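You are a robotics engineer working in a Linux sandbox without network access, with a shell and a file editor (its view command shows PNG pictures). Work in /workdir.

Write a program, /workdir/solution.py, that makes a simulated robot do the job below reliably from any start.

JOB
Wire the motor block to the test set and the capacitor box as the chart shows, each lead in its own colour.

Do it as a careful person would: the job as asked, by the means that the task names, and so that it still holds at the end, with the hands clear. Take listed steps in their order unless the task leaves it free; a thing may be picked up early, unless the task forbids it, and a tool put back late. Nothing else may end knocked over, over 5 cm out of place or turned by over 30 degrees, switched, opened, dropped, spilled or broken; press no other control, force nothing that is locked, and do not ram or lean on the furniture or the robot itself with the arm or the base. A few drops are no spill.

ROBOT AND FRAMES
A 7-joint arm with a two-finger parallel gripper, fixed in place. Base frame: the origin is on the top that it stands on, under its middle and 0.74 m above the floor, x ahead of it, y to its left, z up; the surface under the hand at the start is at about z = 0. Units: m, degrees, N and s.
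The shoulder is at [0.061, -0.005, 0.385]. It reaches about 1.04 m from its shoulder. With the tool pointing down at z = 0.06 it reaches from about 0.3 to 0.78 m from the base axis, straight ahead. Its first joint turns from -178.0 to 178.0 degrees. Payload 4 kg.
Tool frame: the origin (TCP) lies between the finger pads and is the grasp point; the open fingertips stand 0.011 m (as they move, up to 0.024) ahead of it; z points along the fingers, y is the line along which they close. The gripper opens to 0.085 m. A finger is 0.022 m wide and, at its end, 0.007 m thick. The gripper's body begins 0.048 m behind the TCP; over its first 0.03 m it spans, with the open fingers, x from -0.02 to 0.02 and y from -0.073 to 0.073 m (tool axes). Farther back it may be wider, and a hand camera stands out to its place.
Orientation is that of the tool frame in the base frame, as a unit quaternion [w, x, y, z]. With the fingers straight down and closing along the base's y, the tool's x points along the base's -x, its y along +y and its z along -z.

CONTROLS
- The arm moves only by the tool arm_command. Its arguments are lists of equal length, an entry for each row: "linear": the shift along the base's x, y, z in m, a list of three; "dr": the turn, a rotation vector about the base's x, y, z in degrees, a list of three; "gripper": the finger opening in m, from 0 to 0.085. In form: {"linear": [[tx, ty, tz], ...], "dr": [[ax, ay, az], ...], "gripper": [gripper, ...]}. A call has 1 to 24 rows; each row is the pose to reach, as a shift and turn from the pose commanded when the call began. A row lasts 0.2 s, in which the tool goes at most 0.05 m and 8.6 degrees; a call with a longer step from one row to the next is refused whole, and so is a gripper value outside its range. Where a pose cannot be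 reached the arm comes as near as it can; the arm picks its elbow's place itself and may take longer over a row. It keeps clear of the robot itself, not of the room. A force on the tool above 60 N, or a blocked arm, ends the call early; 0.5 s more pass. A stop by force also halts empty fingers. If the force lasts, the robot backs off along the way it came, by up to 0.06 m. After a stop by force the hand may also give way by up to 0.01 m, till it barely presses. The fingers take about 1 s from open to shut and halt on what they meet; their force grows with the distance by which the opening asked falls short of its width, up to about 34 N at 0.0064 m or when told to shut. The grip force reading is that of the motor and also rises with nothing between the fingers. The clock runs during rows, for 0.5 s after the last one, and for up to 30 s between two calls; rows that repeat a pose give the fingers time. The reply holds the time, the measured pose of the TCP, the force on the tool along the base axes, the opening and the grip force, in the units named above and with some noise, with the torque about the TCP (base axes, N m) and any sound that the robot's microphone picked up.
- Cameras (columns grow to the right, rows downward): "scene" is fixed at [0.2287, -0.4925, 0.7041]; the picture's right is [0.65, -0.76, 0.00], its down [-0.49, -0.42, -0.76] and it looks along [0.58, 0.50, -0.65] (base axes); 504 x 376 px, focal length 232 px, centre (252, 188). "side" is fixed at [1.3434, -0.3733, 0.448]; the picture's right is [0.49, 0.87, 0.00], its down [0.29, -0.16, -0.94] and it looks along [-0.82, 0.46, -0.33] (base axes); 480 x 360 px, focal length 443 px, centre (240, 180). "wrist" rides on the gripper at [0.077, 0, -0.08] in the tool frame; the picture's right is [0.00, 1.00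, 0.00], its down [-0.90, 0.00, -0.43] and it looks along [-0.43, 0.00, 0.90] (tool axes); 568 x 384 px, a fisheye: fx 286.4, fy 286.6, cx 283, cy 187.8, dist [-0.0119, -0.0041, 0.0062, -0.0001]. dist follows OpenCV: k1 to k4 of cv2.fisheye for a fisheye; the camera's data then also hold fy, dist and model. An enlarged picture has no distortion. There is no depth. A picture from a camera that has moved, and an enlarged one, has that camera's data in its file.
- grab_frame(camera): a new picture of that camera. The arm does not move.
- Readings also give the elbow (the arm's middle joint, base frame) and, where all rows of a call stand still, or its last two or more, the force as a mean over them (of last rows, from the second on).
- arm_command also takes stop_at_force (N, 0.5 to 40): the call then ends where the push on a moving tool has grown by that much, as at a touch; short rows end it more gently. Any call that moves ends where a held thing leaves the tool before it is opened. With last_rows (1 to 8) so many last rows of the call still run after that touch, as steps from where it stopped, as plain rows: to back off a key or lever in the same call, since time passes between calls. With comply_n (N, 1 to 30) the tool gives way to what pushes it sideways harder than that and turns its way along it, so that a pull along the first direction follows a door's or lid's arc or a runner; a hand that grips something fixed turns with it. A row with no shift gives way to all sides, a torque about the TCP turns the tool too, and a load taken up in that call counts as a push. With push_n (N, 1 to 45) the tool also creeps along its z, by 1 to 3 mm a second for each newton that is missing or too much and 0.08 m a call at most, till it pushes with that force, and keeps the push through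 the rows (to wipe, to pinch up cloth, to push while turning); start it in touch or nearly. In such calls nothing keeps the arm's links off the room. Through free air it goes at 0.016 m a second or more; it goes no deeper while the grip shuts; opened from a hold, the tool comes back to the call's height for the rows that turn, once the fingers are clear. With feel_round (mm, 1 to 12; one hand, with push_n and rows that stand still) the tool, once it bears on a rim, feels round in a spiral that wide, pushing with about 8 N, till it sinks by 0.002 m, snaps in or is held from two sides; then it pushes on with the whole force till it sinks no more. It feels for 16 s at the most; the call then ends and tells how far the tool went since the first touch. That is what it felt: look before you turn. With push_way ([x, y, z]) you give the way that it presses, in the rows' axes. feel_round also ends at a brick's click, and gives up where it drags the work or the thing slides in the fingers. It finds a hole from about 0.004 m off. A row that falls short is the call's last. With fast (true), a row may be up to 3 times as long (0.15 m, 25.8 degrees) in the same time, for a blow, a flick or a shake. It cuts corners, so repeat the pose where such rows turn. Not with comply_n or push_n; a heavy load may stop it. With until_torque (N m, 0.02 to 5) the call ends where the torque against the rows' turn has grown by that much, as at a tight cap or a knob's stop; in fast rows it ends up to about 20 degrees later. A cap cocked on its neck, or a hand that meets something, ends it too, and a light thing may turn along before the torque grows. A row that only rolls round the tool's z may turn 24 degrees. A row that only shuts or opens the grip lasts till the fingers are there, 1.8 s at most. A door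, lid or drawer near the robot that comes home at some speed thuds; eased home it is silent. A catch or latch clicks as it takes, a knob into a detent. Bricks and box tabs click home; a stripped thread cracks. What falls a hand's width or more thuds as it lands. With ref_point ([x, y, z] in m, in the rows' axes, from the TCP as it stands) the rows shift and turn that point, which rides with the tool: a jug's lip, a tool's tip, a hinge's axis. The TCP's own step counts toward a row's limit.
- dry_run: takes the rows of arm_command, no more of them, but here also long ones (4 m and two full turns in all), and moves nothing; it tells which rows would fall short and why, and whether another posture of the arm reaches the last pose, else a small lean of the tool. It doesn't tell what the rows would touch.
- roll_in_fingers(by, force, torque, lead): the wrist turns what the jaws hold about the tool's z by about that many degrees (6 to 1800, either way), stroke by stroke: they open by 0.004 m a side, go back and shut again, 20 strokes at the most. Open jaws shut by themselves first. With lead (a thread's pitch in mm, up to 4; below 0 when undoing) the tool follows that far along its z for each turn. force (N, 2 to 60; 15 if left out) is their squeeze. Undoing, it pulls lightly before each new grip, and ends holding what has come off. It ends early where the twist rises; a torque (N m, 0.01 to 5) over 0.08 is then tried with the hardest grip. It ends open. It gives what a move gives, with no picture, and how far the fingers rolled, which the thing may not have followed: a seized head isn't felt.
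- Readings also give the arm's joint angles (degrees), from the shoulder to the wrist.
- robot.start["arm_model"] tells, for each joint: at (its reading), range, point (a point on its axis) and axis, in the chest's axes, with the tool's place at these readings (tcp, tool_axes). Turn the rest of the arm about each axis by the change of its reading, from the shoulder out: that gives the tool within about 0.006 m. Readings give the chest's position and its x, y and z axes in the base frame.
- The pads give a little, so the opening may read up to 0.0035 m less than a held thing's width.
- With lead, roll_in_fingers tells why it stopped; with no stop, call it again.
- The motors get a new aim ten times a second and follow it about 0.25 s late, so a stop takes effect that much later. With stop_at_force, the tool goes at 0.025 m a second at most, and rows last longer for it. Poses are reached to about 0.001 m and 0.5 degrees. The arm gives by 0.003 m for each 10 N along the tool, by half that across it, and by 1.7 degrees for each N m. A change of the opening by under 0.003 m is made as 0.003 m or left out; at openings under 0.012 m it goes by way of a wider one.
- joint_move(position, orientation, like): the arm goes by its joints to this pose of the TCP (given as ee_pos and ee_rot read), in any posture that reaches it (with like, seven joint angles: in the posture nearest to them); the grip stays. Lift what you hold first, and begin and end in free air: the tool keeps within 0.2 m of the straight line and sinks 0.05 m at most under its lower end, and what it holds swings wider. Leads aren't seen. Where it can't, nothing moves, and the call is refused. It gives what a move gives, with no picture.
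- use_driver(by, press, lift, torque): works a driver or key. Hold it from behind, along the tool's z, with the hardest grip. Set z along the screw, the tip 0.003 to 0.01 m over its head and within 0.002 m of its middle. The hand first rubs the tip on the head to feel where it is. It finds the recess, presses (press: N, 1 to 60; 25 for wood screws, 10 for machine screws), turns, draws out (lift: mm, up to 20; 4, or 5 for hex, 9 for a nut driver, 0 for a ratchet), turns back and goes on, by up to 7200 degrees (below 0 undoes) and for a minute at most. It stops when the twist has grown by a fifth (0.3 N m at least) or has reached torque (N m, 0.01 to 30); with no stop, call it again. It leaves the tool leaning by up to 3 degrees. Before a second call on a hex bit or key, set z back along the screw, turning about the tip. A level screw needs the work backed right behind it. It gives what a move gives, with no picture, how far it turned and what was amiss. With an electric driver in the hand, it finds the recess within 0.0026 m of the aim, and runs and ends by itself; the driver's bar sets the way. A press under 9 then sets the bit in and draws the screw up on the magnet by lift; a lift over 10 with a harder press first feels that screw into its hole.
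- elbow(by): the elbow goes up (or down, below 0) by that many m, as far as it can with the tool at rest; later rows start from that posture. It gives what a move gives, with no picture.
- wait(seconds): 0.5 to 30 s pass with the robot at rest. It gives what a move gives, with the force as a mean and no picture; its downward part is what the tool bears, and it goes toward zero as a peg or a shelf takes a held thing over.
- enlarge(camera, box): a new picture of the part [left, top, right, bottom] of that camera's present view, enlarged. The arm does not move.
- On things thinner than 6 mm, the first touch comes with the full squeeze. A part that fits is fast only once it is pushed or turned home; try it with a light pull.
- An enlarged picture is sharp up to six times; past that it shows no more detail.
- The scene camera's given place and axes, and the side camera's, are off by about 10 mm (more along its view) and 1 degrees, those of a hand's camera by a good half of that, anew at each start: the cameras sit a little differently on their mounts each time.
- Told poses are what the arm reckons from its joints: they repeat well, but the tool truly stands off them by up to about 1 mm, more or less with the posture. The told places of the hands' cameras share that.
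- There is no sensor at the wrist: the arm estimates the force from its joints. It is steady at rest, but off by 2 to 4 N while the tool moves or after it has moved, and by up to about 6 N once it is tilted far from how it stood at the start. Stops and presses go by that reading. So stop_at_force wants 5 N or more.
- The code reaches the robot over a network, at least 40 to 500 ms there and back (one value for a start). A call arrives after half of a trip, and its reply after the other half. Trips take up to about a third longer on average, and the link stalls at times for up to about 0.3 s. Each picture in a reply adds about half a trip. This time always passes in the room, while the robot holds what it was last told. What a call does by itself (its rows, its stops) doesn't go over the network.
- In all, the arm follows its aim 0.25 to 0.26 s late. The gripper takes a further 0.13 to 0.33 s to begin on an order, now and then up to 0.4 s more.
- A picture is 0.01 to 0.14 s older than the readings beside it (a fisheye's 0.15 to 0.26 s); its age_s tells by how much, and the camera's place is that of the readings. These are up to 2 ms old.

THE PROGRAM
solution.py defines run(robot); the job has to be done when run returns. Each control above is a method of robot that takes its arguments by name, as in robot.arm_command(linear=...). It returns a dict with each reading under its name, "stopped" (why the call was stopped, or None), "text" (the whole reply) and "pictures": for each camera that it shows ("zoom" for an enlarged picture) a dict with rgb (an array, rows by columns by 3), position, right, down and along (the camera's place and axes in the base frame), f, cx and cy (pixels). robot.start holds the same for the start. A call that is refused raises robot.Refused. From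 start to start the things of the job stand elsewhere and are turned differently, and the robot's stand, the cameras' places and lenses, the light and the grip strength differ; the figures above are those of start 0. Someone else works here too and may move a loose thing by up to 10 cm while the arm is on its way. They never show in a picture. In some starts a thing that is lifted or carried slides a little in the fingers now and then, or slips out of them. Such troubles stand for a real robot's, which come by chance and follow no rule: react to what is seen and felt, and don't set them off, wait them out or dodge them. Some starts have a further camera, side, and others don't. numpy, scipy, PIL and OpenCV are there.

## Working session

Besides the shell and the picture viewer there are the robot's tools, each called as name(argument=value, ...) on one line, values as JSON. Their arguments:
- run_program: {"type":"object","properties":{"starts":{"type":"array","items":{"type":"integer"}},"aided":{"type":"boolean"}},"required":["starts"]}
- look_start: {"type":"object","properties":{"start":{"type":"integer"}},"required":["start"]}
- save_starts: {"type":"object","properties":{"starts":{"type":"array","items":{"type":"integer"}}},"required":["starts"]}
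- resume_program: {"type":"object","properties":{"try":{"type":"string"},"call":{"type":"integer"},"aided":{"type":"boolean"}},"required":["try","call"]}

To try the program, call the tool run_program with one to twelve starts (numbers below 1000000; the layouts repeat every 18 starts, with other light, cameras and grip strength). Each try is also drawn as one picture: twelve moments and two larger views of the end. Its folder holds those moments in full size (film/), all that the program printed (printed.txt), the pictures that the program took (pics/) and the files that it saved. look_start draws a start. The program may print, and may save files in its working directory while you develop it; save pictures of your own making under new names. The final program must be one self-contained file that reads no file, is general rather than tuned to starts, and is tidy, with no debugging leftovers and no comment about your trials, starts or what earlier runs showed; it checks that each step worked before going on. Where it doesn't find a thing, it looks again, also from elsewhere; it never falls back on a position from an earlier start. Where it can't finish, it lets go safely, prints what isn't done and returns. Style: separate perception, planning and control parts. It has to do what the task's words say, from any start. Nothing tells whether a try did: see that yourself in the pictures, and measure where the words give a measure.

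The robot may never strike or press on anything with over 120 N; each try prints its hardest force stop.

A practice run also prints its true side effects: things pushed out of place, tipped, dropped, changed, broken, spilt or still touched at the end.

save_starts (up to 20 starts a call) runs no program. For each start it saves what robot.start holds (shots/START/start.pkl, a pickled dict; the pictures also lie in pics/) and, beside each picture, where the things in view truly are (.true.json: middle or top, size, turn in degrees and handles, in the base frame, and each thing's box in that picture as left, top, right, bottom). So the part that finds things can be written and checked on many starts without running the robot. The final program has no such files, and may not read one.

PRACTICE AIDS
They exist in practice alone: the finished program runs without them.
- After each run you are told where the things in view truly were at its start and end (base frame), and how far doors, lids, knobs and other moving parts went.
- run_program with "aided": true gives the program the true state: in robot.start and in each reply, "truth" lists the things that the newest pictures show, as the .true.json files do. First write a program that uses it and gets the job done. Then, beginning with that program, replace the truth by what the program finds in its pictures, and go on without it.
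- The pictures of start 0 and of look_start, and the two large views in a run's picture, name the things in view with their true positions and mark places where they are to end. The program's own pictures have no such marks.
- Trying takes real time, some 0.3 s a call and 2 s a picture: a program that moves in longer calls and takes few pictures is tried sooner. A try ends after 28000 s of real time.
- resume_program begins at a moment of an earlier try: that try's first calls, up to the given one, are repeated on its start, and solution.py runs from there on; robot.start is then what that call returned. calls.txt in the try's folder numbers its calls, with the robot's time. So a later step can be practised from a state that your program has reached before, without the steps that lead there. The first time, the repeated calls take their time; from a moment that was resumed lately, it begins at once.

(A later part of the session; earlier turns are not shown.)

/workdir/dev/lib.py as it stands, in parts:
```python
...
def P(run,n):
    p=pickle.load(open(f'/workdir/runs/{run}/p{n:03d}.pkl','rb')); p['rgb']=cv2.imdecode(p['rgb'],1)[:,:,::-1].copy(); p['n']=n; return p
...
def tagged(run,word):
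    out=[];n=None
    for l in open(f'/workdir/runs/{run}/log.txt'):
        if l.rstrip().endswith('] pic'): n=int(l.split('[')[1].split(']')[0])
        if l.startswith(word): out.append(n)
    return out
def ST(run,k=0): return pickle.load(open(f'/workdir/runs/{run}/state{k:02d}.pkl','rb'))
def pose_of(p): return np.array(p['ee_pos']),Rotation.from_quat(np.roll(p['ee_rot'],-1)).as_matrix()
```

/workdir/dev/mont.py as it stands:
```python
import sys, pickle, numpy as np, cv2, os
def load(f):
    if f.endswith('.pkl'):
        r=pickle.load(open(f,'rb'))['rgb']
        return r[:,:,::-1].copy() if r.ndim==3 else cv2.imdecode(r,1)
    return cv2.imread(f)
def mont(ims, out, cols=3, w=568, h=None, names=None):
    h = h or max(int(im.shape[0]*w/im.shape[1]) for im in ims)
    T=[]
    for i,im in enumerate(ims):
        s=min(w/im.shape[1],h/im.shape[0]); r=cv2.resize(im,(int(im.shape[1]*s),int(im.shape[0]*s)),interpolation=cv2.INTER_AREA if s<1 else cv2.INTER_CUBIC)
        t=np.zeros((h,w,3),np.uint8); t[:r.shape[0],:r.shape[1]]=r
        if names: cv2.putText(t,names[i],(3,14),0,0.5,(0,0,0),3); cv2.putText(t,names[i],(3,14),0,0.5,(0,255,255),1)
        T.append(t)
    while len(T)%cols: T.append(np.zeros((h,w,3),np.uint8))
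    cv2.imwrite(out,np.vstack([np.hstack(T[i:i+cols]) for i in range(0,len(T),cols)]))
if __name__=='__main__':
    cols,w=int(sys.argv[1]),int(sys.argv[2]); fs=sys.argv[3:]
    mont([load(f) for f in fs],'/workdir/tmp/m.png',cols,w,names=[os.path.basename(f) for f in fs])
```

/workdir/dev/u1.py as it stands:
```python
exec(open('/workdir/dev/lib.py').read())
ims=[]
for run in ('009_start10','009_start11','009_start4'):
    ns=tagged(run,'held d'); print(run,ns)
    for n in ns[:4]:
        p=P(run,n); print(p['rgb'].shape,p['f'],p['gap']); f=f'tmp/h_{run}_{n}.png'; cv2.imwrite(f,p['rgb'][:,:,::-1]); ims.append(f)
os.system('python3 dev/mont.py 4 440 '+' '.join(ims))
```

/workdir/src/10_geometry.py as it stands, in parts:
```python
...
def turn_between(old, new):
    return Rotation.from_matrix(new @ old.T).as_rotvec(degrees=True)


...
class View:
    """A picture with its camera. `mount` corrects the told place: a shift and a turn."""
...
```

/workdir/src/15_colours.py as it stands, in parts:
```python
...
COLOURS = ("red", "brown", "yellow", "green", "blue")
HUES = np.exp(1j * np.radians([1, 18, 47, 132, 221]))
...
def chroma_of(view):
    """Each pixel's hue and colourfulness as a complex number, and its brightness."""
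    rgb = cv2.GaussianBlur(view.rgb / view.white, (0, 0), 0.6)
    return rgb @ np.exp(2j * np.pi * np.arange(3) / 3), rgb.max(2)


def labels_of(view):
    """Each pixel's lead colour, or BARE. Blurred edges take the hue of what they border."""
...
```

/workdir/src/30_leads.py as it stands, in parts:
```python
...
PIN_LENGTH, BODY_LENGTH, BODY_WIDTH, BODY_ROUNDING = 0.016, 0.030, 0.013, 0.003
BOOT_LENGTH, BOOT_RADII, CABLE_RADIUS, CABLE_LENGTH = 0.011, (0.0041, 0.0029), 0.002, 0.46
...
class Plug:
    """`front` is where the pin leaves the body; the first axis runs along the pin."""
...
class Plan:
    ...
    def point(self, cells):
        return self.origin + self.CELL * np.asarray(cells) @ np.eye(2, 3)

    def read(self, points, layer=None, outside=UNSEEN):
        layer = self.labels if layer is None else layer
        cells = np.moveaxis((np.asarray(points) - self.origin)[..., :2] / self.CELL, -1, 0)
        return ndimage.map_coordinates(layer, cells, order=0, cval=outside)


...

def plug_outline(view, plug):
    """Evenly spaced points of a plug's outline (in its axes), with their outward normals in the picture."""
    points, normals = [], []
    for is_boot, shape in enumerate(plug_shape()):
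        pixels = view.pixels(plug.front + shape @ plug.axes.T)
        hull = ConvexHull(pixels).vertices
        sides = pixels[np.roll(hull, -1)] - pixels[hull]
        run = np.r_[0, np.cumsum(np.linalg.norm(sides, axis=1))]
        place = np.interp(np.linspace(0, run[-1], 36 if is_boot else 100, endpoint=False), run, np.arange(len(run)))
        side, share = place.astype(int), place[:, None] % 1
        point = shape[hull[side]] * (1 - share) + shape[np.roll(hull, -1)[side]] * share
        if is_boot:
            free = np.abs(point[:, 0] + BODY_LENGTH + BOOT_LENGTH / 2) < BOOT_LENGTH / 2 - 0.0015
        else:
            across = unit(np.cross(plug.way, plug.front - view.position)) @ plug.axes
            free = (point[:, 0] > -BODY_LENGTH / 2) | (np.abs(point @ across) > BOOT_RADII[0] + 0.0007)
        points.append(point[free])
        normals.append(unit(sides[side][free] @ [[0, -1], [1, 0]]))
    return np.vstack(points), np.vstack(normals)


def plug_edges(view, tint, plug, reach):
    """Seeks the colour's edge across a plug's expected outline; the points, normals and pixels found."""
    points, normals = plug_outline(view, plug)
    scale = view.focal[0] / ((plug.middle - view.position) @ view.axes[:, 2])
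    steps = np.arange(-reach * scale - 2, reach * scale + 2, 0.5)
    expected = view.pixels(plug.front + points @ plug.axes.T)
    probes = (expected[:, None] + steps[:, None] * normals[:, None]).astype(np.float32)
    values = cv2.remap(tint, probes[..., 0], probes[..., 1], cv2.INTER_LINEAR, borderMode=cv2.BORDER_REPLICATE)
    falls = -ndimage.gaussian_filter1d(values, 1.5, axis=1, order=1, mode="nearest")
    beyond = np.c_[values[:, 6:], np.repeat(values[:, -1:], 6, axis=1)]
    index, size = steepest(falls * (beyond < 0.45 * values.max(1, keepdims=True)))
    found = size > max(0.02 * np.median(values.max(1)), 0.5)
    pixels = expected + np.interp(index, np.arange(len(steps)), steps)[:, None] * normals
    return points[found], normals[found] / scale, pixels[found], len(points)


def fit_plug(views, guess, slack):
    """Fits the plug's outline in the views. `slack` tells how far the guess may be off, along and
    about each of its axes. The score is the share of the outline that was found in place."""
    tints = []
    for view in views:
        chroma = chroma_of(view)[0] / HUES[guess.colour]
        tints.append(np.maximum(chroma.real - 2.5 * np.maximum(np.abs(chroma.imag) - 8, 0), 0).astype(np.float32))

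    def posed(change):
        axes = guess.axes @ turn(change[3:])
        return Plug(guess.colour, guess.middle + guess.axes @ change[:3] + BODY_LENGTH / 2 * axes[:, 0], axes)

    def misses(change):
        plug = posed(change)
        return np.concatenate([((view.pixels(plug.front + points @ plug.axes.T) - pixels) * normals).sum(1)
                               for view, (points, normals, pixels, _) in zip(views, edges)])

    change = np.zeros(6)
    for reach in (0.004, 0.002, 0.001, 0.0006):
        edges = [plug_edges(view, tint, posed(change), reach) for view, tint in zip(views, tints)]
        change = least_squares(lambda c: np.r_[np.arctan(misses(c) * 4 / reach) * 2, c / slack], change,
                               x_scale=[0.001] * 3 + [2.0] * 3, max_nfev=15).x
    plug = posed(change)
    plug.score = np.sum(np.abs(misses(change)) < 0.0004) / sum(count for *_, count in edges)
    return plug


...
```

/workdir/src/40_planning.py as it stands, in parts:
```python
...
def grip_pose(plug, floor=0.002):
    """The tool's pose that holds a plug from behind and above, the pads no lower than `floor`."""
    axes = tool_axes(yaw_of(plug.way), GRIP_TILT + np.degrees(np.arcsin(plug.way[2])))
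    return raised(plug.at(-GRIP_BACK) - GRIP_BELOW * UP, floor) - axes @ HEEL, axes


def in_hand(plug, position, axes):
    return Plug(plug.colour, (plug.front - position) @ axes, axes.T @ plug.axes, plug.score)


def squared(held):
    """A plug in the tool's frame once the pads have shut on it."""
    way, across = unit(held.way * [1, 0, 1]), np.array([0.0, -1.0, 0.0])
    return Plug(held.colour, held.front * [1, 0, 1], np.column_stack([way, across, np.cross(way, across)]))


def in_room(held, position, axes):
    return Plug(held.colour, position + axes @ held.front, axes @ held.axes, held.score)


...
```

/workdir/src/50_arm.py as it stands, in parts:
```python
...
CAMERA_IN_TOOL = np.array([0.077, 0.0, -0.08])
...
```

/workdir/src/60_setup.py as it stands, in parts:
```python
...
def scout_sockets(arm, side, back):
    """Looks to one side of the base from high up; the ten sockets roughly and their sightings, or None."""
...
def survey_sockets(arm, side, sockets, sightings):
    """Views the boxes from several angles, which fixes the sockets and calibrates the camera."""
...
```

```bash
cd /workdir && grep -h "STOP\|stopped in" runs/009_*/log.txt | sed 's/q=\[[^]]*\]//' | cut -c1-330 | head -24; echo; grep -h -B3 "heard: snap" runs/009_*/log.txt | sed 's/q=\[[^]]*\]//' | cut -c1-150
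```

```text
  [115] arm_c t=212.3 p=[0.2723, 0.0681, 0.0248] F=[1.8, -2.6, 2.9] g=0.0156  stopped in row 5: the force on the tool changed by as much as was asked; the commanded pose now lies on the row's line, as far along as the tool got STOP stopped in row 5: the force on the tool changed by as much as was asked; the commanded pose now li
  [142] arm_c t=283.7 p=[0.7146, 0.1087, 0.0607] F=[0.81, -10.89, 1.97] g=0.0128  the tool went since the first touch: [-0.002, 0.0057, -0.0041] stopped in row 11: it sank and bears again, or is held from two sides; the commanded pose is now the measured one STOP stopped in row 11: it sank and bears again, or is held from two si
  [222] arm_c t=435.6 p=[0.1959, 0.037, 0.0263] F=[0.7, 1.7, 2.5] g=0.0159  stopped in row 5: the force on the tool changed by as much as was asked; the commanded pose now lies on the row's line, as far along as the tool got STOP stopped in row 5: the force on the tool changed by as much as was asked; the commanded pose now lies
  [239] arm_c t=472.2 p=[0.1944, -0.0211, 0.0264] F=[0.0, -0.7, 3.5] g=0.0164  stopped in row 5: the force on the tool changed by as much as was asked; the commanded pose now lies on the row's line, as far along as the tool got STOP stopped in row 5: the force on the tool changed by as much as was asked; the commanded pose now l
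  [256] arm_c t=509.7 p=[0.6011, 0.0431, 0.0268] F=[-1.6, 0.2, 4.6] g=0.0164  stopped in row 5: the force on the tool changed by as much as was asked; the commanded pose now lies on the row's line, as far along as the tool got STOP stopped in row 5: the force on the tool changed by as much as was asked; the commanded pose now li
  [273] arm_c t=543.9 p=[0.6262, 0.0435, 0.0268] F=[-0.5, -1.4, 4.4] g=0.0159  stopped in row 5: the force on the tool changed by as much as was asked; the commanded pose now lies on the row's line, as far along as the tool got STOP stopped in row 5: the force on the tool changed by as much as was asked; the commanded pose now l
  [304] arm_c t=586.4 p=[0.2823, 0.0369, 0.0247] F=[-1.4, 1.6, 6.0] g=0.0156  stopped in row 5: the force on the tool changed by as much as was asked; the commanded pose now lies on the row's line, as far along as the tool got STOP stopped in row 5: the force on the tool changed by as much as was asked; the commanded pose now li
  [321] arm_c t=617.3 p=[0.4634, -0.0316, 0.0265] F=[-2.0, -2.9, 0.8] g=0.0164  stopped in row 5: the force on the tool changed by as much as was asked; the commanded pose now lies on the row's line, as far along as the tool got STOP stopped in row 5: the force on the tool changed by as much as was asked; the commanded pose now 
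  [338] arm_c t=655.1 p=[0.6403, 0.0847, 0.0264] F=[-0.3, -1.1, 2.9] g=0.0159  stopped in row 5: the force on the tool changed by as much as was asked; the commanded pose now lies on the row's line, as far along as the tool got STOP stopped in row 5: the force on the tool changed by as much as was asked; the commanded pose now l
  [355] arm_c t=690.3 p=[0.2204, 0.039, 0.0264] F=[-0.1, -0.1, 5.8] g=0.0164  stopped in row 5: the force on the tool changed by as much as was asked; the commanded pose now lies on the row's line, as far along as the tool got STOP stopped in row 5: the force on the tool changed by as much as was asked; the commanded pose now li
  [61] arm_c t=118.1 p=[0.3809, -0.0605, 0.0253] F=[1.4, 0.6, 0.8] g=0.0161  stopped in row 5: the force on the tool changed by as much as was asked; the commanded pose now lies on the row's line, as far along as the tool got STOP stopped in row 5: the force on the tool changed by as much as was asked; the commanded pose now lie
  [78] arm_c t=156.0 p=[0.5924, -0.0529, 0.0249] F=[3.2, 0.5, 2.5] g=0.0161  stopped in row 5: the force on the tool changed by as much as was asked; the commanded pose now lies on the row's line, as far along as the tool got STOP stopped in row 5: the force on the tool changed by as much as was asked; the commanded pose now lie
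  [95] arm_c t=195.2 p=[0.1968, 0.0233, 0.0265] F=[0.6, 0.8, 0.1] g=0.0161  stopped in row 5: the force on the tool changed by as much as was asked; the commanded pose now lies on the row's line, as far along as the tool got STOP stopped in row 5: the force on the tool changed by as much as was asked; the commanded pose now lies
  [117] arm_c t=234.5 p=[0.7822, 0.0085, 0.0266] F=[2.1, 0.4, 2.9] g=0.0161  stopped in row 5: the force on the tool changed by as much as was asked; the commanded pose now lies on the row's line, as far along as the tool got STOP stopped in row 5: the force on the tool changed by as much as was asked; the commanded pose now lie
  [136] arm_c t=270.5 p=[0.4066, -0.0085, 0.0264] F=[1.3, -0.3, 2.0] g=0.0161  stopped in row 5: the force on the tool changed by as much as was asked; the commanded pose now lies on the row's line, as far along as the tool got STOP stopped in row 5: the force on the tool changed by as much as was asked; the commanded pose now l
  [160] arm_c t=307.5 p=[0.2791, 0.0023, 0.023] F=[4.3, 2.3, 2.1] g=0.0161  stopped in row 5: the force on the tool changed by as much as was asked; the commanded pose now lies on the row's line, as far along as the tool got STOP stopped in row 5: the force on the tool changed by as much as was asked; the commanded pose now lies
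  [195] arm_c t=409.7 p=[0.6804, -0.0588, 0.0612] F=[2.43, 8.97, 0.57] g=0.0129  the tool went since the first touch: [0.0005, -0.0065, -0.0038] stopped in row 11: it sank and bears again, or is held from two sides; the commanded pose is now the measured one STOP stopped in row 11: it sank and bears again, or is held from two si
  [220] arm_c t=451.0 p=[0.4295, 0.0225, 0.0265] F=[0.8, 1.0, 0.7] g=0.0161  stopped in row 5: the force on the tool changed by as much as was asked; the commanded pose now lies on the row's line, as far along as the tool got STOP stopped in row 5: the force on the tool changed by as much as was asked; the commanded pose now lie
  [237] arm_c t=486.9 p=[0.6434, -0.0107, 0.0267] F=[1.9, 0.3, 3.0] g=0.0161  stopped in row 5: the force on the tool changed by as much as was asked; the commanded pose now lies on the row's line, as far along as the tool got STOP stopped in row 5: the force on the tool changed by as much as was asked; the commanded pose now li
  [239] arm_c t=492.2 p=[0.6338, -0.0198, 0.0683] F=[6.0, -1.9, -0.7] g=0.0021  stopped in row 5: the force on the tool changed by as much as was asked; the commanded pose now lies on the row's line, as far along as the tool got STOP stopped in row 5: the force on the tool changed by as much as was asked; the commanded pose now 
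  [241] arm_c t=495.0 p=[0.6375, -0.0147, 0.0678] F=[6.4, -4.1, -2.0] g=0.0021  stopped in row 2: the force on the tool changed by as much as was asked; the commanded pose now lies on the row's line, as far along as the tool got STOP stopped in row 2: the force on the tool changed by as much as was asked; the commanded pose now 
  [257] arm_c t=525.0 p=[0.6264, 0.0014, 0.0267] F=[3.4, 0.3, 2.1] g=0.0161  stopped in row 5: the force on the tool changed by as much as was asked; the commanded pose now lies on the row's line, as far along as the tool got STOP stopped in row 5: the force on the tool changed by as much as was asked; the commanded pose now lie
  [259] arm_c t=530.9 p=[0.6089, -0.0127, 0.0728] F=[7.4, -2.5, 0.0] g=0.0021  stopped in row 5: the force on the tool changed by as much as was asked; the commanded pose now lies on the row's line, as far along as the tool got STOP stopped in row 5: the force on the tool changed by as much as was asked; the commanded pose now l
  [261] arm_c t=533.7 p=[0.6139, -0.0041, 0.0721] F=[6.6, -3.8, -0.5] g=0.0021  stopped in row 2: the force on the tool changed by as much as was asked; the commanded pose now lies on the row's line, as far along as the tool got STOP stopped in row 2: the force on the tool changed by as much as was asked; the commanded pose now 

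  [150] arm_c t=294.8 p=[0.7142, 0.1115, 0.0626] F=[-2.02, -33.62, 0.26] g=0.0128  
  [151] arm_c t=296.2 p=[0.7143, 0.1118, 0.0628] F=[-2.67, -38.15, 2.18] g=0.0132  
  [152] arm_c t=297.6 p=[0.7141, 0.1123, 0.0632] F=[-1.4, -40.25, 2.04] g=0.0132  
  [153] arm_c t=298.9 p=[0.7144, 0.1238, 0.0657] F=[3.34, -34.17, -0.86] g=0.0132  heard: snap 
--
  [199] arm_c t=415.6 p=[0.6806, -0.062, 0.0623] F=[-0.58, 15.07, 0.44] g=0.0129  
  [200] arm_c t=417.0 p=[0.6806, -0.0622, 0.0625] F=[-1.64, 19.36, 0.74] g=0.0129  
  [201] arm_c t=418.5 p=[0.6804, -0.0638, 0.0628] F=[-1.26, 22.46, 2.23] g=0.0129  
  [202] arm_c t=420.0 p=[0.6804, -0.0688, 0.0634] F=[-0.88, 20.77, -0.24] g=0.0129  heard: snap 
--
  [326] arm_c t=658.1 p=[0.5286, -0.0636, 0.0655] F=[-0.67, 11.68, 0.94] g=0.0129  
  [327] arm_c t=659.6 p=[0.5288, -0.0646, 0.0656] F=[-1.84, 15.95, 1.75] g=0.0129  
  [328] arm_c t=661.1 p=[0.5287, -0.0647, 0.0658] F=[-2.05, 20.32, -0.27] g=0.0129  
  [329] arm_c t=662.6 p=[0.5289, -0.0678, 0.0659] F=[-1.83, 22.47, -1.74] g=0.0129  heard: snap 
--
enter short 8.319 off [ 0.252  8.212 -0.785] [-1.93 -3.67 -2.5 ]
  [208] arm_c t=399.1 p=[0.4201, 0.1151, 0.0651] F=[-2.01, -5.62, 0.03] g=0.0129  stops so far: 1 
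  [209] arm_c t=400.6 p=[0.4202, 0.1166, 0.0655] F=[-1.06, -9.58, 0.99] g=0.0129  stops so far: 1 
  [210] arm_c t=402.0 p=[0.42, 0.1201, 0.0654] F=[-0.53, -9.97, 1.31] g=0.0129  heard: snap stops so far: 1 
--
  [291] arm_c t=546.4 p=[0.268, 0.114, 0.0696] F=[-1.97, -7.36, 1.32] g=0.0129  stops so far: 1 
  [292] arm_c t=547.8 p=[0.2679, 0.1145, 0.0698] F=[-3.12, -14.4, 0.76] g=0.0129  stops so far: 1 
  [293] arm_c t=549.3 p=[0.2679, 0.1159, 0.0696] F=[-2.57, -20.89, 1.09] g=0.0129  stops so far: 1 
  [294] arm_c t=550.8 p=[0.268, 0.1211, 0.069] F=[-1.76, -17.33, -0.15] g=0.0129  heard: snap stops so far: 1 
```

```bash
cd /workdir && python3 - <<'E'
import json,glob,numpy as np
for s in range(18):
    T={}
    for f in glob.glob(f'/workdir/shots/{s}/pics/*.true.json'):
        d=json.load(open(f)); d=d if isinstance(d,list) else d.get('things',d)
        for t in d: T[(t['name'],tuple(t['centre']))]=t
    face={1:None}.get(s)
    pl=[t for t in T.values() if 'plug' in t['name']]
    rows={}
    for t in pl: rows.setdefault(t['name'].split()[0],[]).append(t['centre'])
    print(s, ' | '.join(f"{k[:2]} "+' '.join(f"({c[0]:.2f},{c[1]:.3f}{'' if c[2]<0.0075 else ',z%.3f'%c[2]})" for c in sorted(v)) for k,v in sorted(rows.items(),key=lambda kv:-np.mean([c[1] for c in kv[1]])*(1 if s in (0,4,5,6,8,10,12,14,15) else -1))))
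E
```

```text
0 gr (0.30,0.087) (0.80,0.133) | bl (0.15,0.083) (0.63,0.121,z0.008) | br (0.30,0.028) (0.81,-0.002) | ye (0.20,-0.071) (0.71,0.013) | re (0.28,-0.081) (0.79,-0.070)
1 gr (0.20,0.011) (0.70,0.007) | ye (0.18,0.092) (0.67,-0.029) | br (0.27,0.034) (0.77,0.075) | bl (0.34,0.110) (0.85,0.037) | re (0.16,0.163) (0.67,0.163)
2 gr (0.18,0.047) (0.68,0.026) | br (0.30,0.022) (0.81,0.098) | bl (0.39,0.092) (0.90,0.042) | ye (0.19,0.119) (0.70,0.147) | re (0.18,0.205) (0.69,0.195)
3 br (0.35,0.043) (0.86,0.079) | ye (0.19,0.149) (0.68,0.027) | gr (0.20,0.079) (0.71,0.123) | bl (0.28,0.171) (0.79,0.153) | re (0.06,0.224) (0.57,0.203)
4 gr (0.23,0.114) (0.74,0.119) | br (0.15,0.079) (0.66,0.110) | ye (0.34,-0.003) (0.85,0.019) | bl (0.14,-0.061) (0.65,-0.031) | re (0.25,-0.071) (0.76,-0.036)
5 ye (0.35,0.120) (0.85,0.079) | br (0.24,0.047) (0.74,0.125) | gr (0.27,0.089) (0.77,0.073) | bl (0.22,-0.029) (0.73,0.005) | re (0.37,-0.062) (0.88,-0.009)
6 ye (0.37,0.145) (0.88,0.113) | gr (0.16,0.092) (0.66,0.115) | br (0.25,0.133) (0.74,0.036) | re (0.36,-0.010) (0.86,-0.065) | bl (0.23,-0.049) (0.73,-0.036)
7 gr (0.15,-0.048) (0.66,-0.075) | br (0.29,-0.070) (0.80,-0.051) | ye (0.14,0.035) (0.66,0.029) | bl (0.32,0.076) (0.83,0.116) | re (0.21,0.082) (0.72,0.131)
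8 gr (0.25,0.126) (0.76,0.126) | ye (0.37,0.141) (0.88,0.096) | br (0.25,0.025) (0.76,0.050) | bl (0.16,0.004) (0.67,-0.008) | re (0.30,-0.053) (0.81,-0.031)
9 gr (0.14,-0.090) (0.64,-0.060) | bl (0.28,-0.067) (0.79,-0.037) | br (0.29,-0.001) (0.81,-0.001) | ye (0.14,0.084) (0.66,0.045) | re (0.14,0.122) (0.65,0.108)
10 gr (0.17,0.069) (0.69,0.072) | ye (0.34,0.010) (0.84,0.059) | br (0.15,0.034) (0.65,0.014) | bl (0.16,-0.029) (0.67,-0.011) | re (0.17,-0.066) (0.69,-0.077)
11 br (0.31,-0.062) (0.82,-0.065) | gr (0.16,0.035) (0.66,-0.077) | ye (0.20,0.075) (0.71,0.037) | bl (0.36,0.075) (0.87,0.072) | re (0.21,0.127) (0.72,0.121)
12 br (0.26,0.137) (0.77,0.113) | gr (0.16,0.049) (0.66,0.134) | ye (0.34,0.106) (0.85,0.058) | re (0.30,-0.047) (0.81,-0.033) | bl (0.20,-0.070) (0.71,-0.079)
13 br (0.26,0.010) (0.77,0.010) | gr (0.16,0.015) (0.67,0.032) | ye (0.14,0.169) (0.65,0.140) | bl (0.33,0.202) (0.84,0.168) | re (0.13,0.227) (0.64,0.233)
14 ye (0.31,0.122) (0.82,0.133) | gr (0.20,0.070) (0.71,0.049) | bl (0.18,0.009) (0.68,0.101) | br (0.29,0.053) (0.80,0.018) | re (0.37,-0.010) (0.88,-0.062)
15 gr (0.18,0.081) (0.69,0.101) | bl (0.28,0.122) (0.78,0.054) | br (0.20,0.031) (0.71,0.049) | ye (0.39,0.020) (0.90,0.052) | re (0.40,-0.075) (0.91,-0.012)
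16 br (0.33,0.019) (0.84,-0.050) | gr (0.27,-0.053) (0.78,0.032) | ye (0.14,0.053) (0.65,0.052) | re (0.16,0.124) (0.66,0.047,z0.020) | bl (0.34,0.061) (0.85,0.119)
17 gr (0.19,0.069) (0.70,0.026) | br (0.28,0.130) (0.78,0.042) | ye (0.17,0.105) (0.68,0.129) | bl (0.33,0.157) (0.84,0.151) | re (0.17,0.171) (0.68,0.224)
```

View /workdir/runs/009_start4/film.png

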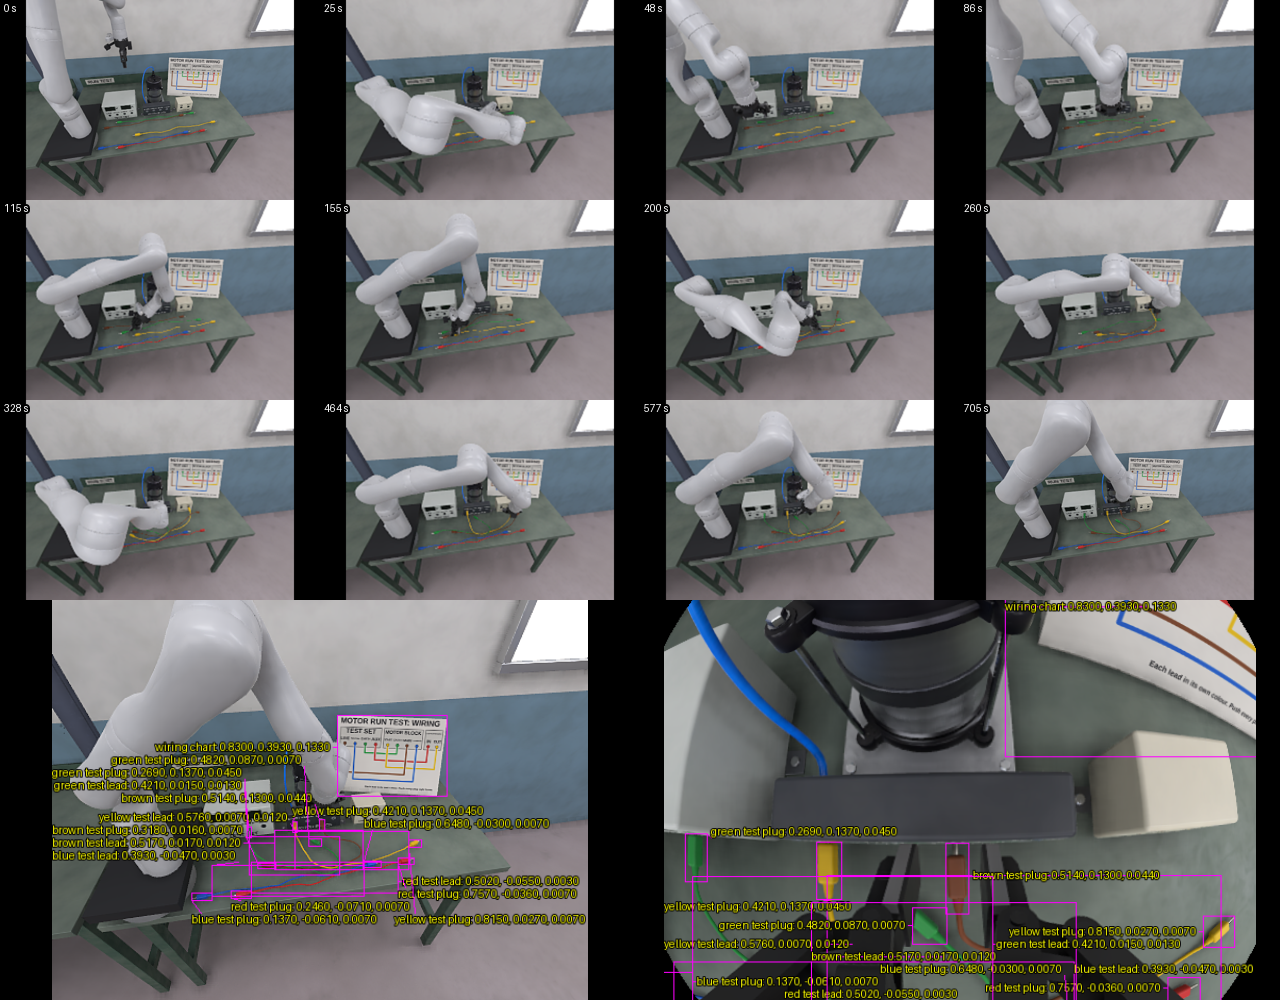

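```bash
cd /workdir
cat > dev/u2.py <<'E'
exec(open('/workdir/dev/lib.py').read())
ims=[]
for run,ns in (('009_start10',(48,82,137)),('009_start11',(186,323)),('009_start4',(127,351,353))):
    st=ST(run)
    for n in ns:
        p=P(run,n); v=View(p,st['mount'],st['white'])
        ch,br=chroma_of(v); L=labels_of(v); c=np.bincount(L[250:350,270:290].ravel()+1).argmax()-1
        ch=ch/HUES[c]
        t=np.maximum(ch.real-2.5*np.maximum(np.abs(ch.imag)-8,0),0)
        s=t/(br+12)
        im=np.hstack([p['rgb'][60:520,200:360,::-1]]+[np.repeat(np.clip(a[60:520,200:360,None]/np.percentile(a[60:520,200:360],99)*255,0,255).astype(np.uint8),3,2) for a in (t,s)])
        f=f'tmp/h_{run}_{n}.png'; cv2.imwrite(f,im); ims.append(f)
os.system('python3 dev/mont.py 4 480 '+' '.join(ims))
E
python3 dev/u2.py
```

```text
(no output)
```

View /workdir/tmp/m.png

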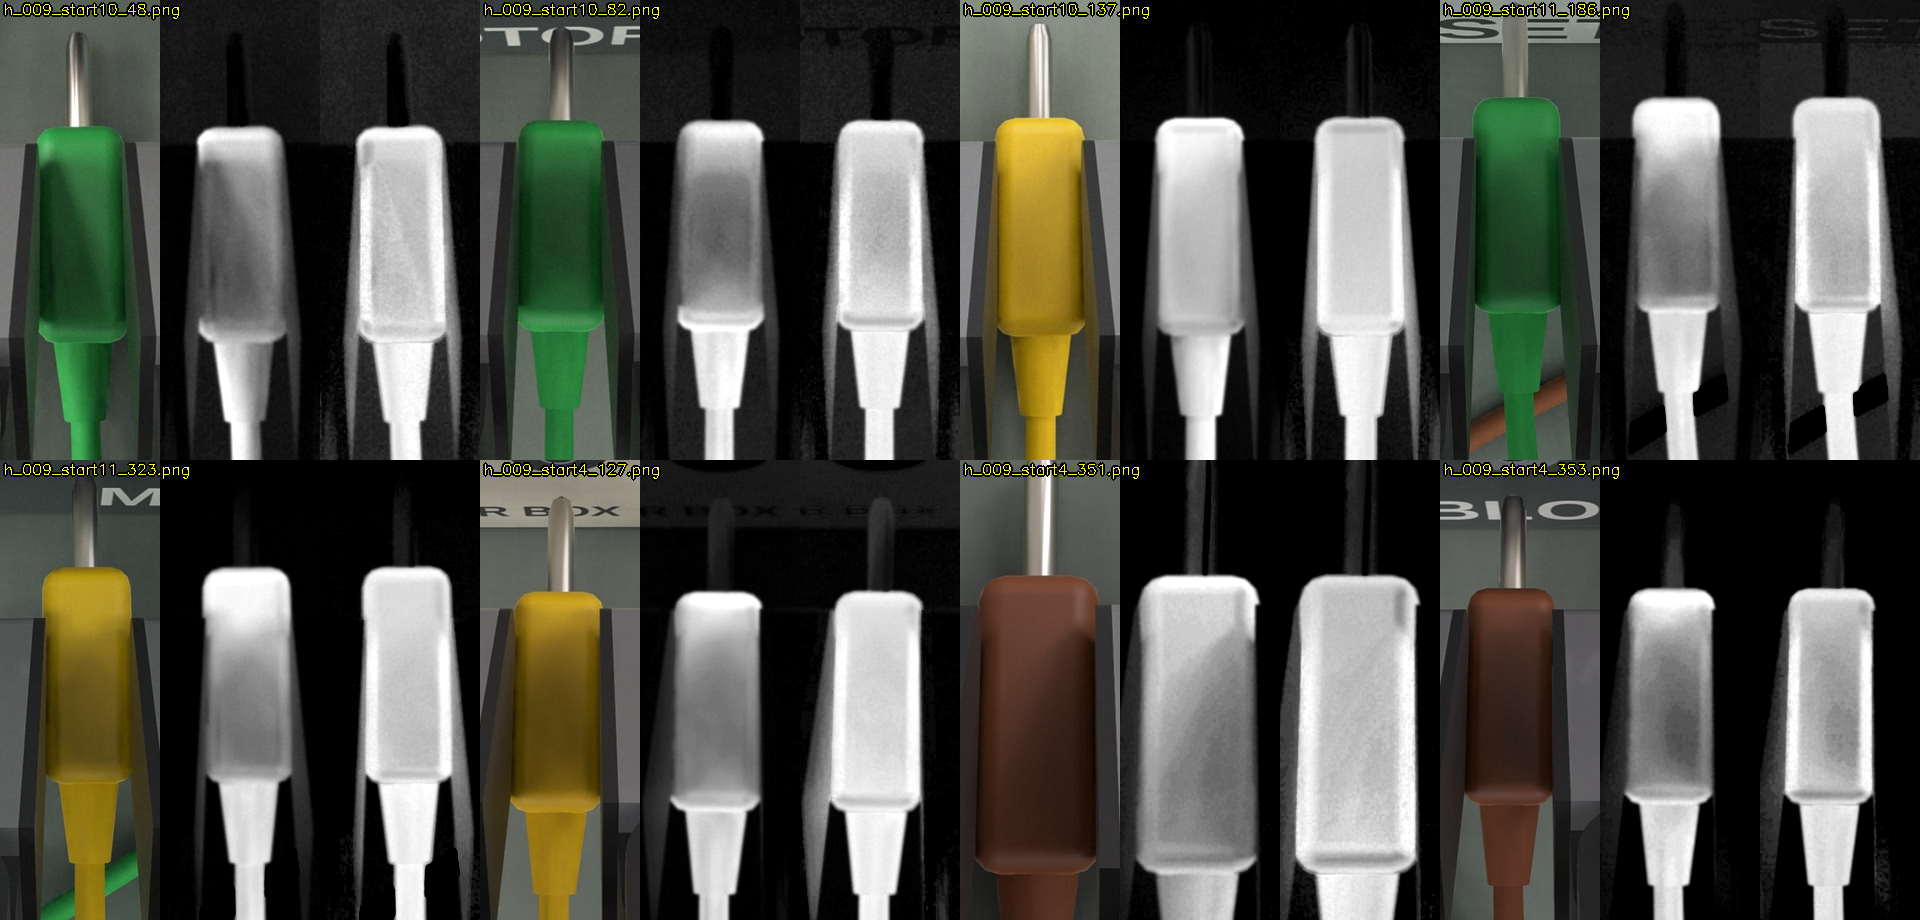

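```bash
cd /workdir && python3 - <<'E'
import re
s=open('src/30_leads.py').read()
s=s.replace('''def plug_outline(view, plug):
    """Evenly spaced points of a plug's outline (in its axes), with their outward normals in the picture."""''','''def plug_outline(view, plug, gripped=False):
    """Evenly spaced points of a plug's outline (in its axes), with their outward normals in the picture.

    The flanks of a gripped plug are left out, as the pads take on its colour.
    """''')
s=s.replace('''> BOOT_RADII[0] + 0.0007)
''','''> BOOT_RADII[0] + 0.0007)
            if gripped:
                free &= np.abs(point[:, 0] + BODY_LENGTH / 2) > BODY_LENGTH / 2 - 0.0012
''')
s=s.replace('def plug_edges(view, tint, plug, reach):','def plug_edges(view, tint, plug, reach, gripped):')
s=s.replace('points, normals = plug_outline(view, plug)\n','points, normals = plug_outline(view, plug, gripped)\n')
s=s.replace('def fit_plug(views, guess, slack):','def fit_plug(views, guess, slack, gripped=False):')
s=s.replace('posed(change), reach) for','posed(change), reach, gripped) for')
open('src/30_leads.py','w').write(s)
E
cat > dev/u3.py <<'E'
exec(open('/workdir/dev/lib.py').read())
np.set_printoptions(precision=2)
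for run in ('009_start10','009_start11','009_start4'):
    st=ST(run)
    for n in tagged(run,'held d'):
        p=P(run,n); v=View(p,st['mount'],st['white'])
        L=labels_of(v); c=np.bincount(L[250:350,270:290].ravel()+1).argmax()-1
        q=Plug(c,np.array([0,0,0.0065]),np.eye(3)); held=squared(in_hand(q,*grip_pose(q)))
        g=in_room(held,*pose_of(p)); out=[]
        for sl in ([0.005,0.001,1e-5,0.01,0.01,2.0],[0.005,0.001,0.004,0.01,0.01,2.0],[0.005,0.001,0.004,0.01,10,2.0]):
            f=fit_plug([v],g,np.array(sl),True)
            out+=[(f.middle-g.middle)@g.axes*1000,(turn_between(g.axes,f.axes)@g.axes)[1:],round(f.score,2),'|']
        print(run[4:],n,COLOURS[c][:2],'z%.1f'%(p['ee_pos'][2]*1000),*out)
E
python3 dev/u3.py
```

```text
start10 48 gr z27.9 [ 0.27  1.23 -0.  ] [-0.    0.66] 1.0 | [ 0.4   1.23 -0.7 ] [-0.    0.64] 1.0 | [ 0.43  1.23 -0.73] [-1.25  0.64] 1.0 |
start10 50 gr z65.7 [-1.13 -0.12 -0.  ] [-0.    0.81] 1.0 | [-1.03 -0.12 -0.53] [-0.    0.78] 1.0 | [-0.99 -0.12 -0.47] [-2.26  0.76] 1.0 |
start10 80 gr z29.5 [ 0.28 -1.35 -0.  ] [-0.   -0.69] 1.0 | [ 0.65 -1.36 -1.77] [-0.   -0.73] 1.0 | [ 0.66 -1.35 -1.79] [-0.37 -0.73] 1.0 |
start10 82 gr z65.4 [-0.5   0.02 -0.  ] [-0.   -0.75] 0.94 | [-0.03  0.02 -2.32] [-0.   -0.98] 1.0 | [ 0.    0.01 -2.26] [-2.08 -0.99] 1.0 |
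start10 137 ye z27.7 [ 0.6  -1.31  0.  ] [-0.   -0.35] 1.0 | [ 0.53 -1.31  0.37] [-0.   -0.36] 1.0 | [ 0.55 -1.31  0.33] [-0.63 -0.36] 1.0 |
start10 139 ye z65.6 [-0.24 -0.04  0.  ] [-0.   -0.75] 1.0 | [-0.26 -0.04  0.09] [-0.   -0.75] 1.0 | [-0.24 -0.03  0.11] [-1.35 -0.73] 1.0 |
start10 175 ye z29.9 [ 0.77  0.87 -0.  ] [-0.    0.08] 0.89 | [ 1.25  0.88 -2.36] [0.   0.02] 1.0 | [ 1.23  0.87 -2.33] [0.69 0.01] 1.0 |
start10 177 ye z65.9 [-0.65 -0.23 -0.  ] [-0.   -0.07] 0.88 | [-0.06 -0.21 -2.9 ] [0.  0.3] 1.0 | [-0.06 -0.21 -2.89] [0.  0.3] 1.0 |
start11 183 gr z26.0 [0.17 1.5  0.  ] [ 0.   -0.31] 1.0 | [0.14 1.51 0.21] [ 0.   -0.32] 1.0 | [0.14 1.51 0.21] [ 0.11 -0.31] 1.0 |
start11 186 gr z64.5 [ 2.04 -0.05 -0.  ] [-0.    0.22] 1.0 | [ 2.11 -0.05 -0.4 ] [-0.    0.24] 1.0 | [ 2.13 -0.06 -0.37] [-1.14  0.26] 1.0 |
start11 192 gr z44.2 [ 2.36 -0.67 -0.  ] [-0.    0.03] 1.0 | [ 2.6  -0.72 -1.25] [-0.   -0.01] 1.0 | [ 2.61 -0.72 -1.22] [-0.64  0.01] 1.0 |
start11 321 ye z26.0 [ 1.48  1.12 -0.  ] [0.  0.2] 1.0 | [ 1.54  1.11 -0.28] [0.   0.19] 1.0 | [ 1.53  1.11 -0.29] [0.17 0.19] 1.0 |
start11 323 ye z64.6 [ 3.54 -0.07  0.  ] [-0.    0.56] 1.0 | [ 3.54 -0.07  0.02] [-0.    0.55] 1.0 | [ 3.54 -0.07  0.01] [-0.41  0.56] 1.0 |
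start4 125 ye z25.7 [ 0.06 -0.09 -0.  ] [0.   0.01] 1.0 | [ 0.08 -0.08 -0.13] [-0.    0.02] 1.0 | [ 0.09 -0.08 -0.15] [-0.27  0.01] 1.0 |
start4 127 ye z68.5 [-0.87  0.14 -0.  ] [-0.   -0.32] 1.0 | [-0.85  0.15 -0.13] [-0.   -0.32] 1.0 | [-0.83  0.15 -0.17] [-0.41 -0.35] 1.0 |
start4 165 gr z28.7 [-0.29  0.1  -0.  ] [-0.    0.21] 0.59 | [ 0.42  0.14 -3.22] [-0.    0.52] 0.74 | [ 0.44  0.14 -3.26] [-0.58  0.5 ] 0.74 |
start4 167 gr z68.1 [-1.59 -0.47 -0.  ] [-0.    0.42] 0.71 | [-0.94 -0.3  -3.01] [-0.   -0.09] 1.0 | [-0.84 -0.29 -2.94] [-4.76 -0.25] 1.0 |
start4 204 ye z26.8 [0.68 0.81 0.  ] [-0.    0.49] 1.0 | [0.66 0.81 0.14] [-0.    0.49] 1.0 | [0.7  0.82 0.02] [-1.06  0.45] 1.0 |
start4 206 ye z65.7 [ 0.94 -0.49 -0.  ] [-0.    0.54] 1.0 | [ 0.95 -0.48 -0.07] [-0.    0.54] 1.0 | [ 0.98 -0.48 -0.14] [-1.01  0.49] 1.0 |
start4 286 gr z29.5 [ 0.96  1.19 -0.  ] [-0.    0.75] 0.77 | [ 1.62  1.25 -2.8 ] [0.   0.21] 1.0 | [ 1.61  1.25 -2.78] [0.18 0.22] 1.0 |
start4 289 gr z67.6 [ 0.96 -0.53 -0.  ] [-0.    1.09] 0.77 | [ 1.61 -0.46 -2.79] [-0.    0.54] 1.0 | [ 1.66 -0.45 -2.94] [-1.2   0.51] 1.0 |
start4 351 br z25.7 [ 0.07 -0.51  0.  ] [-0.    0.15] 1.0 | [ 0.03 -0.51  0.24] [-0.    0.16] 1.0 | [ 0.05 -0.51  0.23] [-1.34  0.1 ] 1.0 |
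start4 353 br z66.4 [-0.88 -0.31 -0.  ] [ 0.   -0.12] 1.0 | [-0.81 -0.29 -0.39] [-0.   -0.11] 1.0 | [-0.78 -0.28 -0.47] [-1.04 -0.15] 1.0 |
```

```bash
cd /workdir && cat > dev/u4.py <<'E'
exec(open('/workdir/dev/lib.py').read())
np.set_printoptions(precision=2)
for run in ['009_start10','009_start11','009_start4']+[os.path.basename(d) for d in sorted(glob.glob('runs/008_*'))[:6]]:
    A=[];b=[];R=[]
    for f in glob.glob(f'runs/{run}/p[0-9]*.pkl'):
        p=pickle.load(open(f,'rb')); pos,ax=pose_of(p)
        A.append(np.c_[ax,np.eye(3)]); b.append(np.array(p['position'])-pos)
    A=np.vstack(A);b=np.concatenate(b)
    x=np.linalg.lstsq(A,b,rcond=None)[0]; x0=np.linalg.lstsq(A[:,:3],b,rcond=None)[0]
    print(run,x*1000,'rms',(A@x-b).std()*1000,'max',np.abs(A@x-b).max()*1000,'without',(A[:,:3]@x0-b).std()*1000)
E
python3 dev/u4.py
```

```text
009_start10 [ 76.9    0.03 -79.91  -0.38  -1.14   0.22] rms 0.1836971116323272 max 0.549415042471732 without 0.4671373415334624
009_start11 [ 76.87  -0.01 -79.83  -1.56  -0.29   0.42] rms 0.1897575844015447 max 0.5244747026322688 without 0.5136089259148334
009_start4 [ 76.84   0.14 -79.84   0.96  -0.43   0.31] rms 0.17893888031616842 max 0.6115767407891548 without 0.39263615890751175
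008_start1 [-147.64   99.36   54.38  135.79   31.78  240.97] rms 114.8557664475018 max 552.4702414460301 without 132.49706930636444
008_start10 [-151.28  -35.78   30.26   95.34   -0.72  230.24] rms 119.82436116035461 max 708.0787962393805 without 132.15685470452482
008_start11 [-150.18   62.97   30.32  116.5    -2.71  231.86] rms 117.11150547080902 max 632.8069715970787 without 133.34735944838073
008_start12 [ 112.32  -78.02    5.07  -26.07 -131.84   30.37] rms 153.92308625470466 max 785.0252196448241 without 161.0534783858666
008_start14 [ 25.54 -28.56 -18.37 -21.54 -50.58  99.32] rms 119.12951666172162 max 618.6972012708874 without 122.1551646021797
008_start15 [-127.19  -81.5    49.73  106.74  -49.04  221.29] rms 113.19882501538804 max 537.6300680952269 without 129.2843879143847
```

```bash
cd /workdir && cat > dev/u5.py <<'E'
exec(open('/workdir/dev/lib.py').read())
np.set_printoptions(precision=2)
def note(*a): print('   cost %.1f'%a[1],a[2][:3]*1000,a[2][3:],'x0 %.1f'%(a[4][0,0]*1000),'y',a[4][1,[0,5,9]]*1000,'z',a[4][2,[0,5,9]]*1000)
class Fake:
    def __init__(s,run,mode):
        s.ps=[p for p in (P(run,int(os.path.basename(f)[1:-4])) for f in sorted(glob.glob(f'runs/{run}/p0[0-3]*.pkl'))) if np.linalg.norm(np.array(p['position'])-p['ee_pos'])<0.13]; s.k=0; s.mode=mode; s.mount=np.zeros(6)
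        s.Rc=Rotation.from_matrix([pose_of(p)[1].T@np.column_stack([p['right'],p['down'],p['along']]) for p in s.ps[:1]]).as_matrix()[0]
    def shift(s,*a,**k): return True
    move=repose=shift
    def camera(s): return View(s.pic(s.ps[s.k]))
    def pic(s,p):
        pos,ax=pose_of(p); s.axes=ax; s.gap=p['gap']; s.position=pos
        if s.mode==1: return {**p,'position':pos+ax@CAMERA_IN_TOOL}
        if s.mode==2: s.position=np.array(p['position'])-ax@CAMERA_IN_TOOL
        return p
    def look(s,pts): s.k+=1; return View(s.pic(s.ps[s.k-1]),s.mount)
for run,side in (('009_start10',1),('009_start11',-1),('009_start4',1),('008_start1',-1),('008_start12',1),('008_start14',1),('008_start9',-1)):
    print(run)
    for mode in (0,1,2):
        a=Fake(run,mode); a.position=np.zeros(3)
        _n=note; note=lambda *x: _n(*x) if x[0]=='adjust' else None
        try: survey_sockets(a,side,*scout_sockets(a,side,0.2))
        except Exception as e: print('fail',e)
        note=_n
E
time python3 dev/u5.py
```

```text
009_start10
   cost 4.3 [-0.16 -3.4  -0.17] [-0.17  0.22  0.62] x0 173.5 y [148.29 148.54 148.53] z [45.09 44.91 45.07]
   cost 23.2 [ 0.68 -6.47 -1.4 ] [-0.34  0.11  0.65] x0 173.4 y [150.02 149.86 149.92] z [46.64 46.58 46.34]
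   cost 3.3 [-0.03 -3.61 -0.7 ] [-0.14  0.2   0.58] x0 173.5 y [149.48 149.83 150.09] z [45.2  45.21 45.32]
   cost 8.8 [ 0.05 -5.18 -1.76] [-0.24  0.18  0.59] x0 173.1 y [150.2  150.4  150.69] z [46.12 46.18 46.14]
   cost 4.3 [-0.16 -3.4  -0.17] [-0.17  0.22  0.62] x0 173.5 y [148.29 148.54 148.53] z [45.09 44.91 45.07]
   cost 12.7 [ 0.07 -5.3  -1.78] [-0.3   0.17  0.64] x0 172.9 y [149.04 149.09 149.12] z [46.33 46.21 46.18]
009_start11
   cost 1.8 [-1.43 -6.36  5.48] [0.37 0.26 0.  ] x0 775.6 y [-100.28 -100.18 -100.01] z [44.81 44.73 44.79]
   cost 18.0 [-3.61 -7.99  5.32] [ 0.23  0.48 -0.05] x0 776.5 y [-100.56 -100.78 -100.82] z [45.14 45.23 45.52]
   cost 2.8 [-1.88 -5.74  5.66] [0.46 0.29 0.01] x0 777.2 y [-99.72 -99.74 -99.47] z [44.64 44.37 44.52]
   cost 10.9 [-1.99 -7.93  5.06] [ 0.33  0.32 -0.  ] x0 777.6 y [-100.75 -100.75 -100.65] z [45.57 45.45 45.47]
   cost 1.8 [-1.43 -6.36  5.48] [0.37 0.26 0.  ] x0 775.6 y [-100.28 -100.18 -100.01] z [44.81 44.73 44.79]
   cost 7.1 [-1.95 -8.03  5.13] [ 0.26  0.32 -0.02] x0 776.0 y [-100.97 -100.93 -100.9 ] z [45.42 45.45 45.49]
009_start4
   cost 4.3 [ 4.6  -1.06  2.35] [ 0.96 -0.45  0.07] x0 173.7 y [149.67 149.29 148.57] z [45.92 45.69 45.86]
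   cost 13.3 [ 3.85 -2.93  2.41] [ 0.9  -0.37  0.07] x0 173.5 y [151.05 150.45 149.97] z [46.54 46.61 46.64]
   cost 3.4 [ 4.97 -1.21  2.76] [ 0.97 -0.46  0.08] x0 172.7 y [150.42 150.06 149.4 ] z [45.65 45.34 45.42]
   cost 7.4 [ 5.12 -2.66  1.87] [ 0.88 -0.49  0.09] x0 172.5 y [151.14 150.59 150.  ] z [46.48 46.26 46.19]
   cost 4.3 [ 4.6  -1.06  2.35] [ 0.96 -0.45  0.07] x0 173.7 y [149.67 149.29 148.57] z [45.92 45.69 45.86]
   cost 9.5 [ 5.12 -2.64  1.91] [ 0.87 -0.51  0.09] x0 173.7 y [150.64 150.03 149.35] z [46.65 46.49 46.46]
008_start1
   cost 7.5 [ 8.16 -2.08 -0.47] [-0.27 -0.72 -0.04] x0 777.3 y [-50.91 -51.26 -51.62] z [44.62 44.94 44.97]
   cost 10.8 [ 8.7  -2.49 -1.94] [-0.31 -0.77 -0.03] x0 777.5 y [-50.77 -51.12 -51.3 ] z [45.44 45.64 45.83]
   cost 10.9 [ 8.73 -1.62 -0.43] [-0.23 -0.76 -0.01] x0 776.6 y [-49.4  -49.78 -49.94] z [44.65 44.64 44.68]
   cost 17.6 [ 8.49 -3.63 -1.58] [-0.37 -0.72 -0.01] x0 776.9 y [-49.98 -50.25 -50.55] z [45.89 46.11 46.03]
   cost 7.5 [ 8.16 -2.08 -0.47] [-0.27 -0.72 -0.04] x0 777.3 y [-50.91 -51.26 -51.62] z [44.62 44.94 44.97]
   cost 12.4 [ 8.46 -3.66 -1.6 ] [-0.38 -0.74 -0.03] x0 777.5 y [-51.43 -51.75 -52.12] z [45.76 46.1  46.09]
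008_start12
   cost 4.2 [  0.61   3.3  -13.91] [ 0.41 -0.22  0.35] x0 172.2 y [150.66 150.6  150.33] z [45.51 45.26 45.38]
   cost 6.7 [  1.45   3.24 -14.71] [ 0.37 -0.31  0.36] x0 172.2 y [150.41 150.34 149.95] z [45.77 45.41 45.5 ]
   cost 4.3 [  0.73   3.19 -13.73] [ 0.39 -0.22  0.31] x0 172.7 y [149.9  149.77 149.8 ] z [45.08 45.24 45.27]
   cost 7.5 [  0.83   2.   -14.5 ] [ 0.31 -0.24  0.32] x0 172.5 y [150.45 150.21 150.29] z [45.79 45.99 45.89]
   cost 4.2 [  0.61   3.3  -13.91] [ 0.41 -0.22  0.35] x0 172.2 y [150.66 150.6  150.33] z [45.51 45.26 45.38]
   cost 7.7 [  0.83   2.04 -14.53] [ 0.33 -0.25  0.36] x0 172.1 y [151.33 151.1  150.88] z [46.19 46.04 46.01]
008_start14
   cost 9.1 [-3.39  4.93 -9.47] [-0.19 -0.42 -0.23] x0 173.4 y [149.04 149.12 148.26] z [45.85 45.48 45.89]
   cost 30.7 [ -4.28   1.75 -10.91] [-0.35 -0.34 -0.23] x0 172.6 y [150.79 150.41 149.95] z [47.45 47.55 47.66]
   cost 6.1 [-3.39  4.59 -9.  ] [-0.17 -0.39 -0.26] x0 174.0 y [150.37 150.28 149.63] z [45.41 45.52 45.92]
   cost 20.2 [ -4.62   2.72 -11.03] [-0.29 -0.28 -0.27] x0 172.7 y [150.9  150.77 150.38] z [46.82 47.07 47.39]
   cost 9.1 [-3.39  4.93 -9.47] [-0.19 -0.42 -0.23] x0 173.4 y [149.04 149.12 148.26] z [45.85 45.48 45.89]
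   cost 23.7 [ -4.55   2.68 -11.04] [-0.31 -0.32 -0.23] x0 172.3 y [150.08 149.89 149.38] z [47.12 47.11 47.33]
008_start9
   cost 11.2 [ 2.37 -0.51 -5.29] [ 0.08 -0.14 -0.24] x0 777.9 y [-98.82 -98.82 -98.82] z [43.3  44.2  44.58]
   cost 29.7 [ 3.11 -3.58 -6.58] [-0.08 -0.21 -0.22] x0 778.1 y [-100.29 -100.27 -100.34] z [45.25 45.95 46.13]
   cost 11.4 [ 2.45 -0.12 -5.14] [ 0.1  -0.15 -0.22] x0 777.5 y [-100.08 -100.26 -100.15] z [43.22 43.67 44.09]
   cost 22.0 [ 3.   -2.22 -7.08] [-0.03 -0.19 -0.2 ] x0 777.9 y [-100.7  -100.9  -100.76] z [44.98 45.25 45.63]
   cost 11.2 [ 2.37 -0.51 -5.29] [ 0.08 -0.14 -0.24] x0 777.9 y [-98.82 -98.82 -98.82] z [43.3  44.2  44.58]
   cost 19.5 [ 2.98 -2.26 -7.12] [-0.04 -0.2  -0.22] x0 778.3 y [-99.32 -99.31 -99.17] z [44.84 45.56 45.97]
real	1m2.403s
user	1m12.063s
sys	0m1.681s
```

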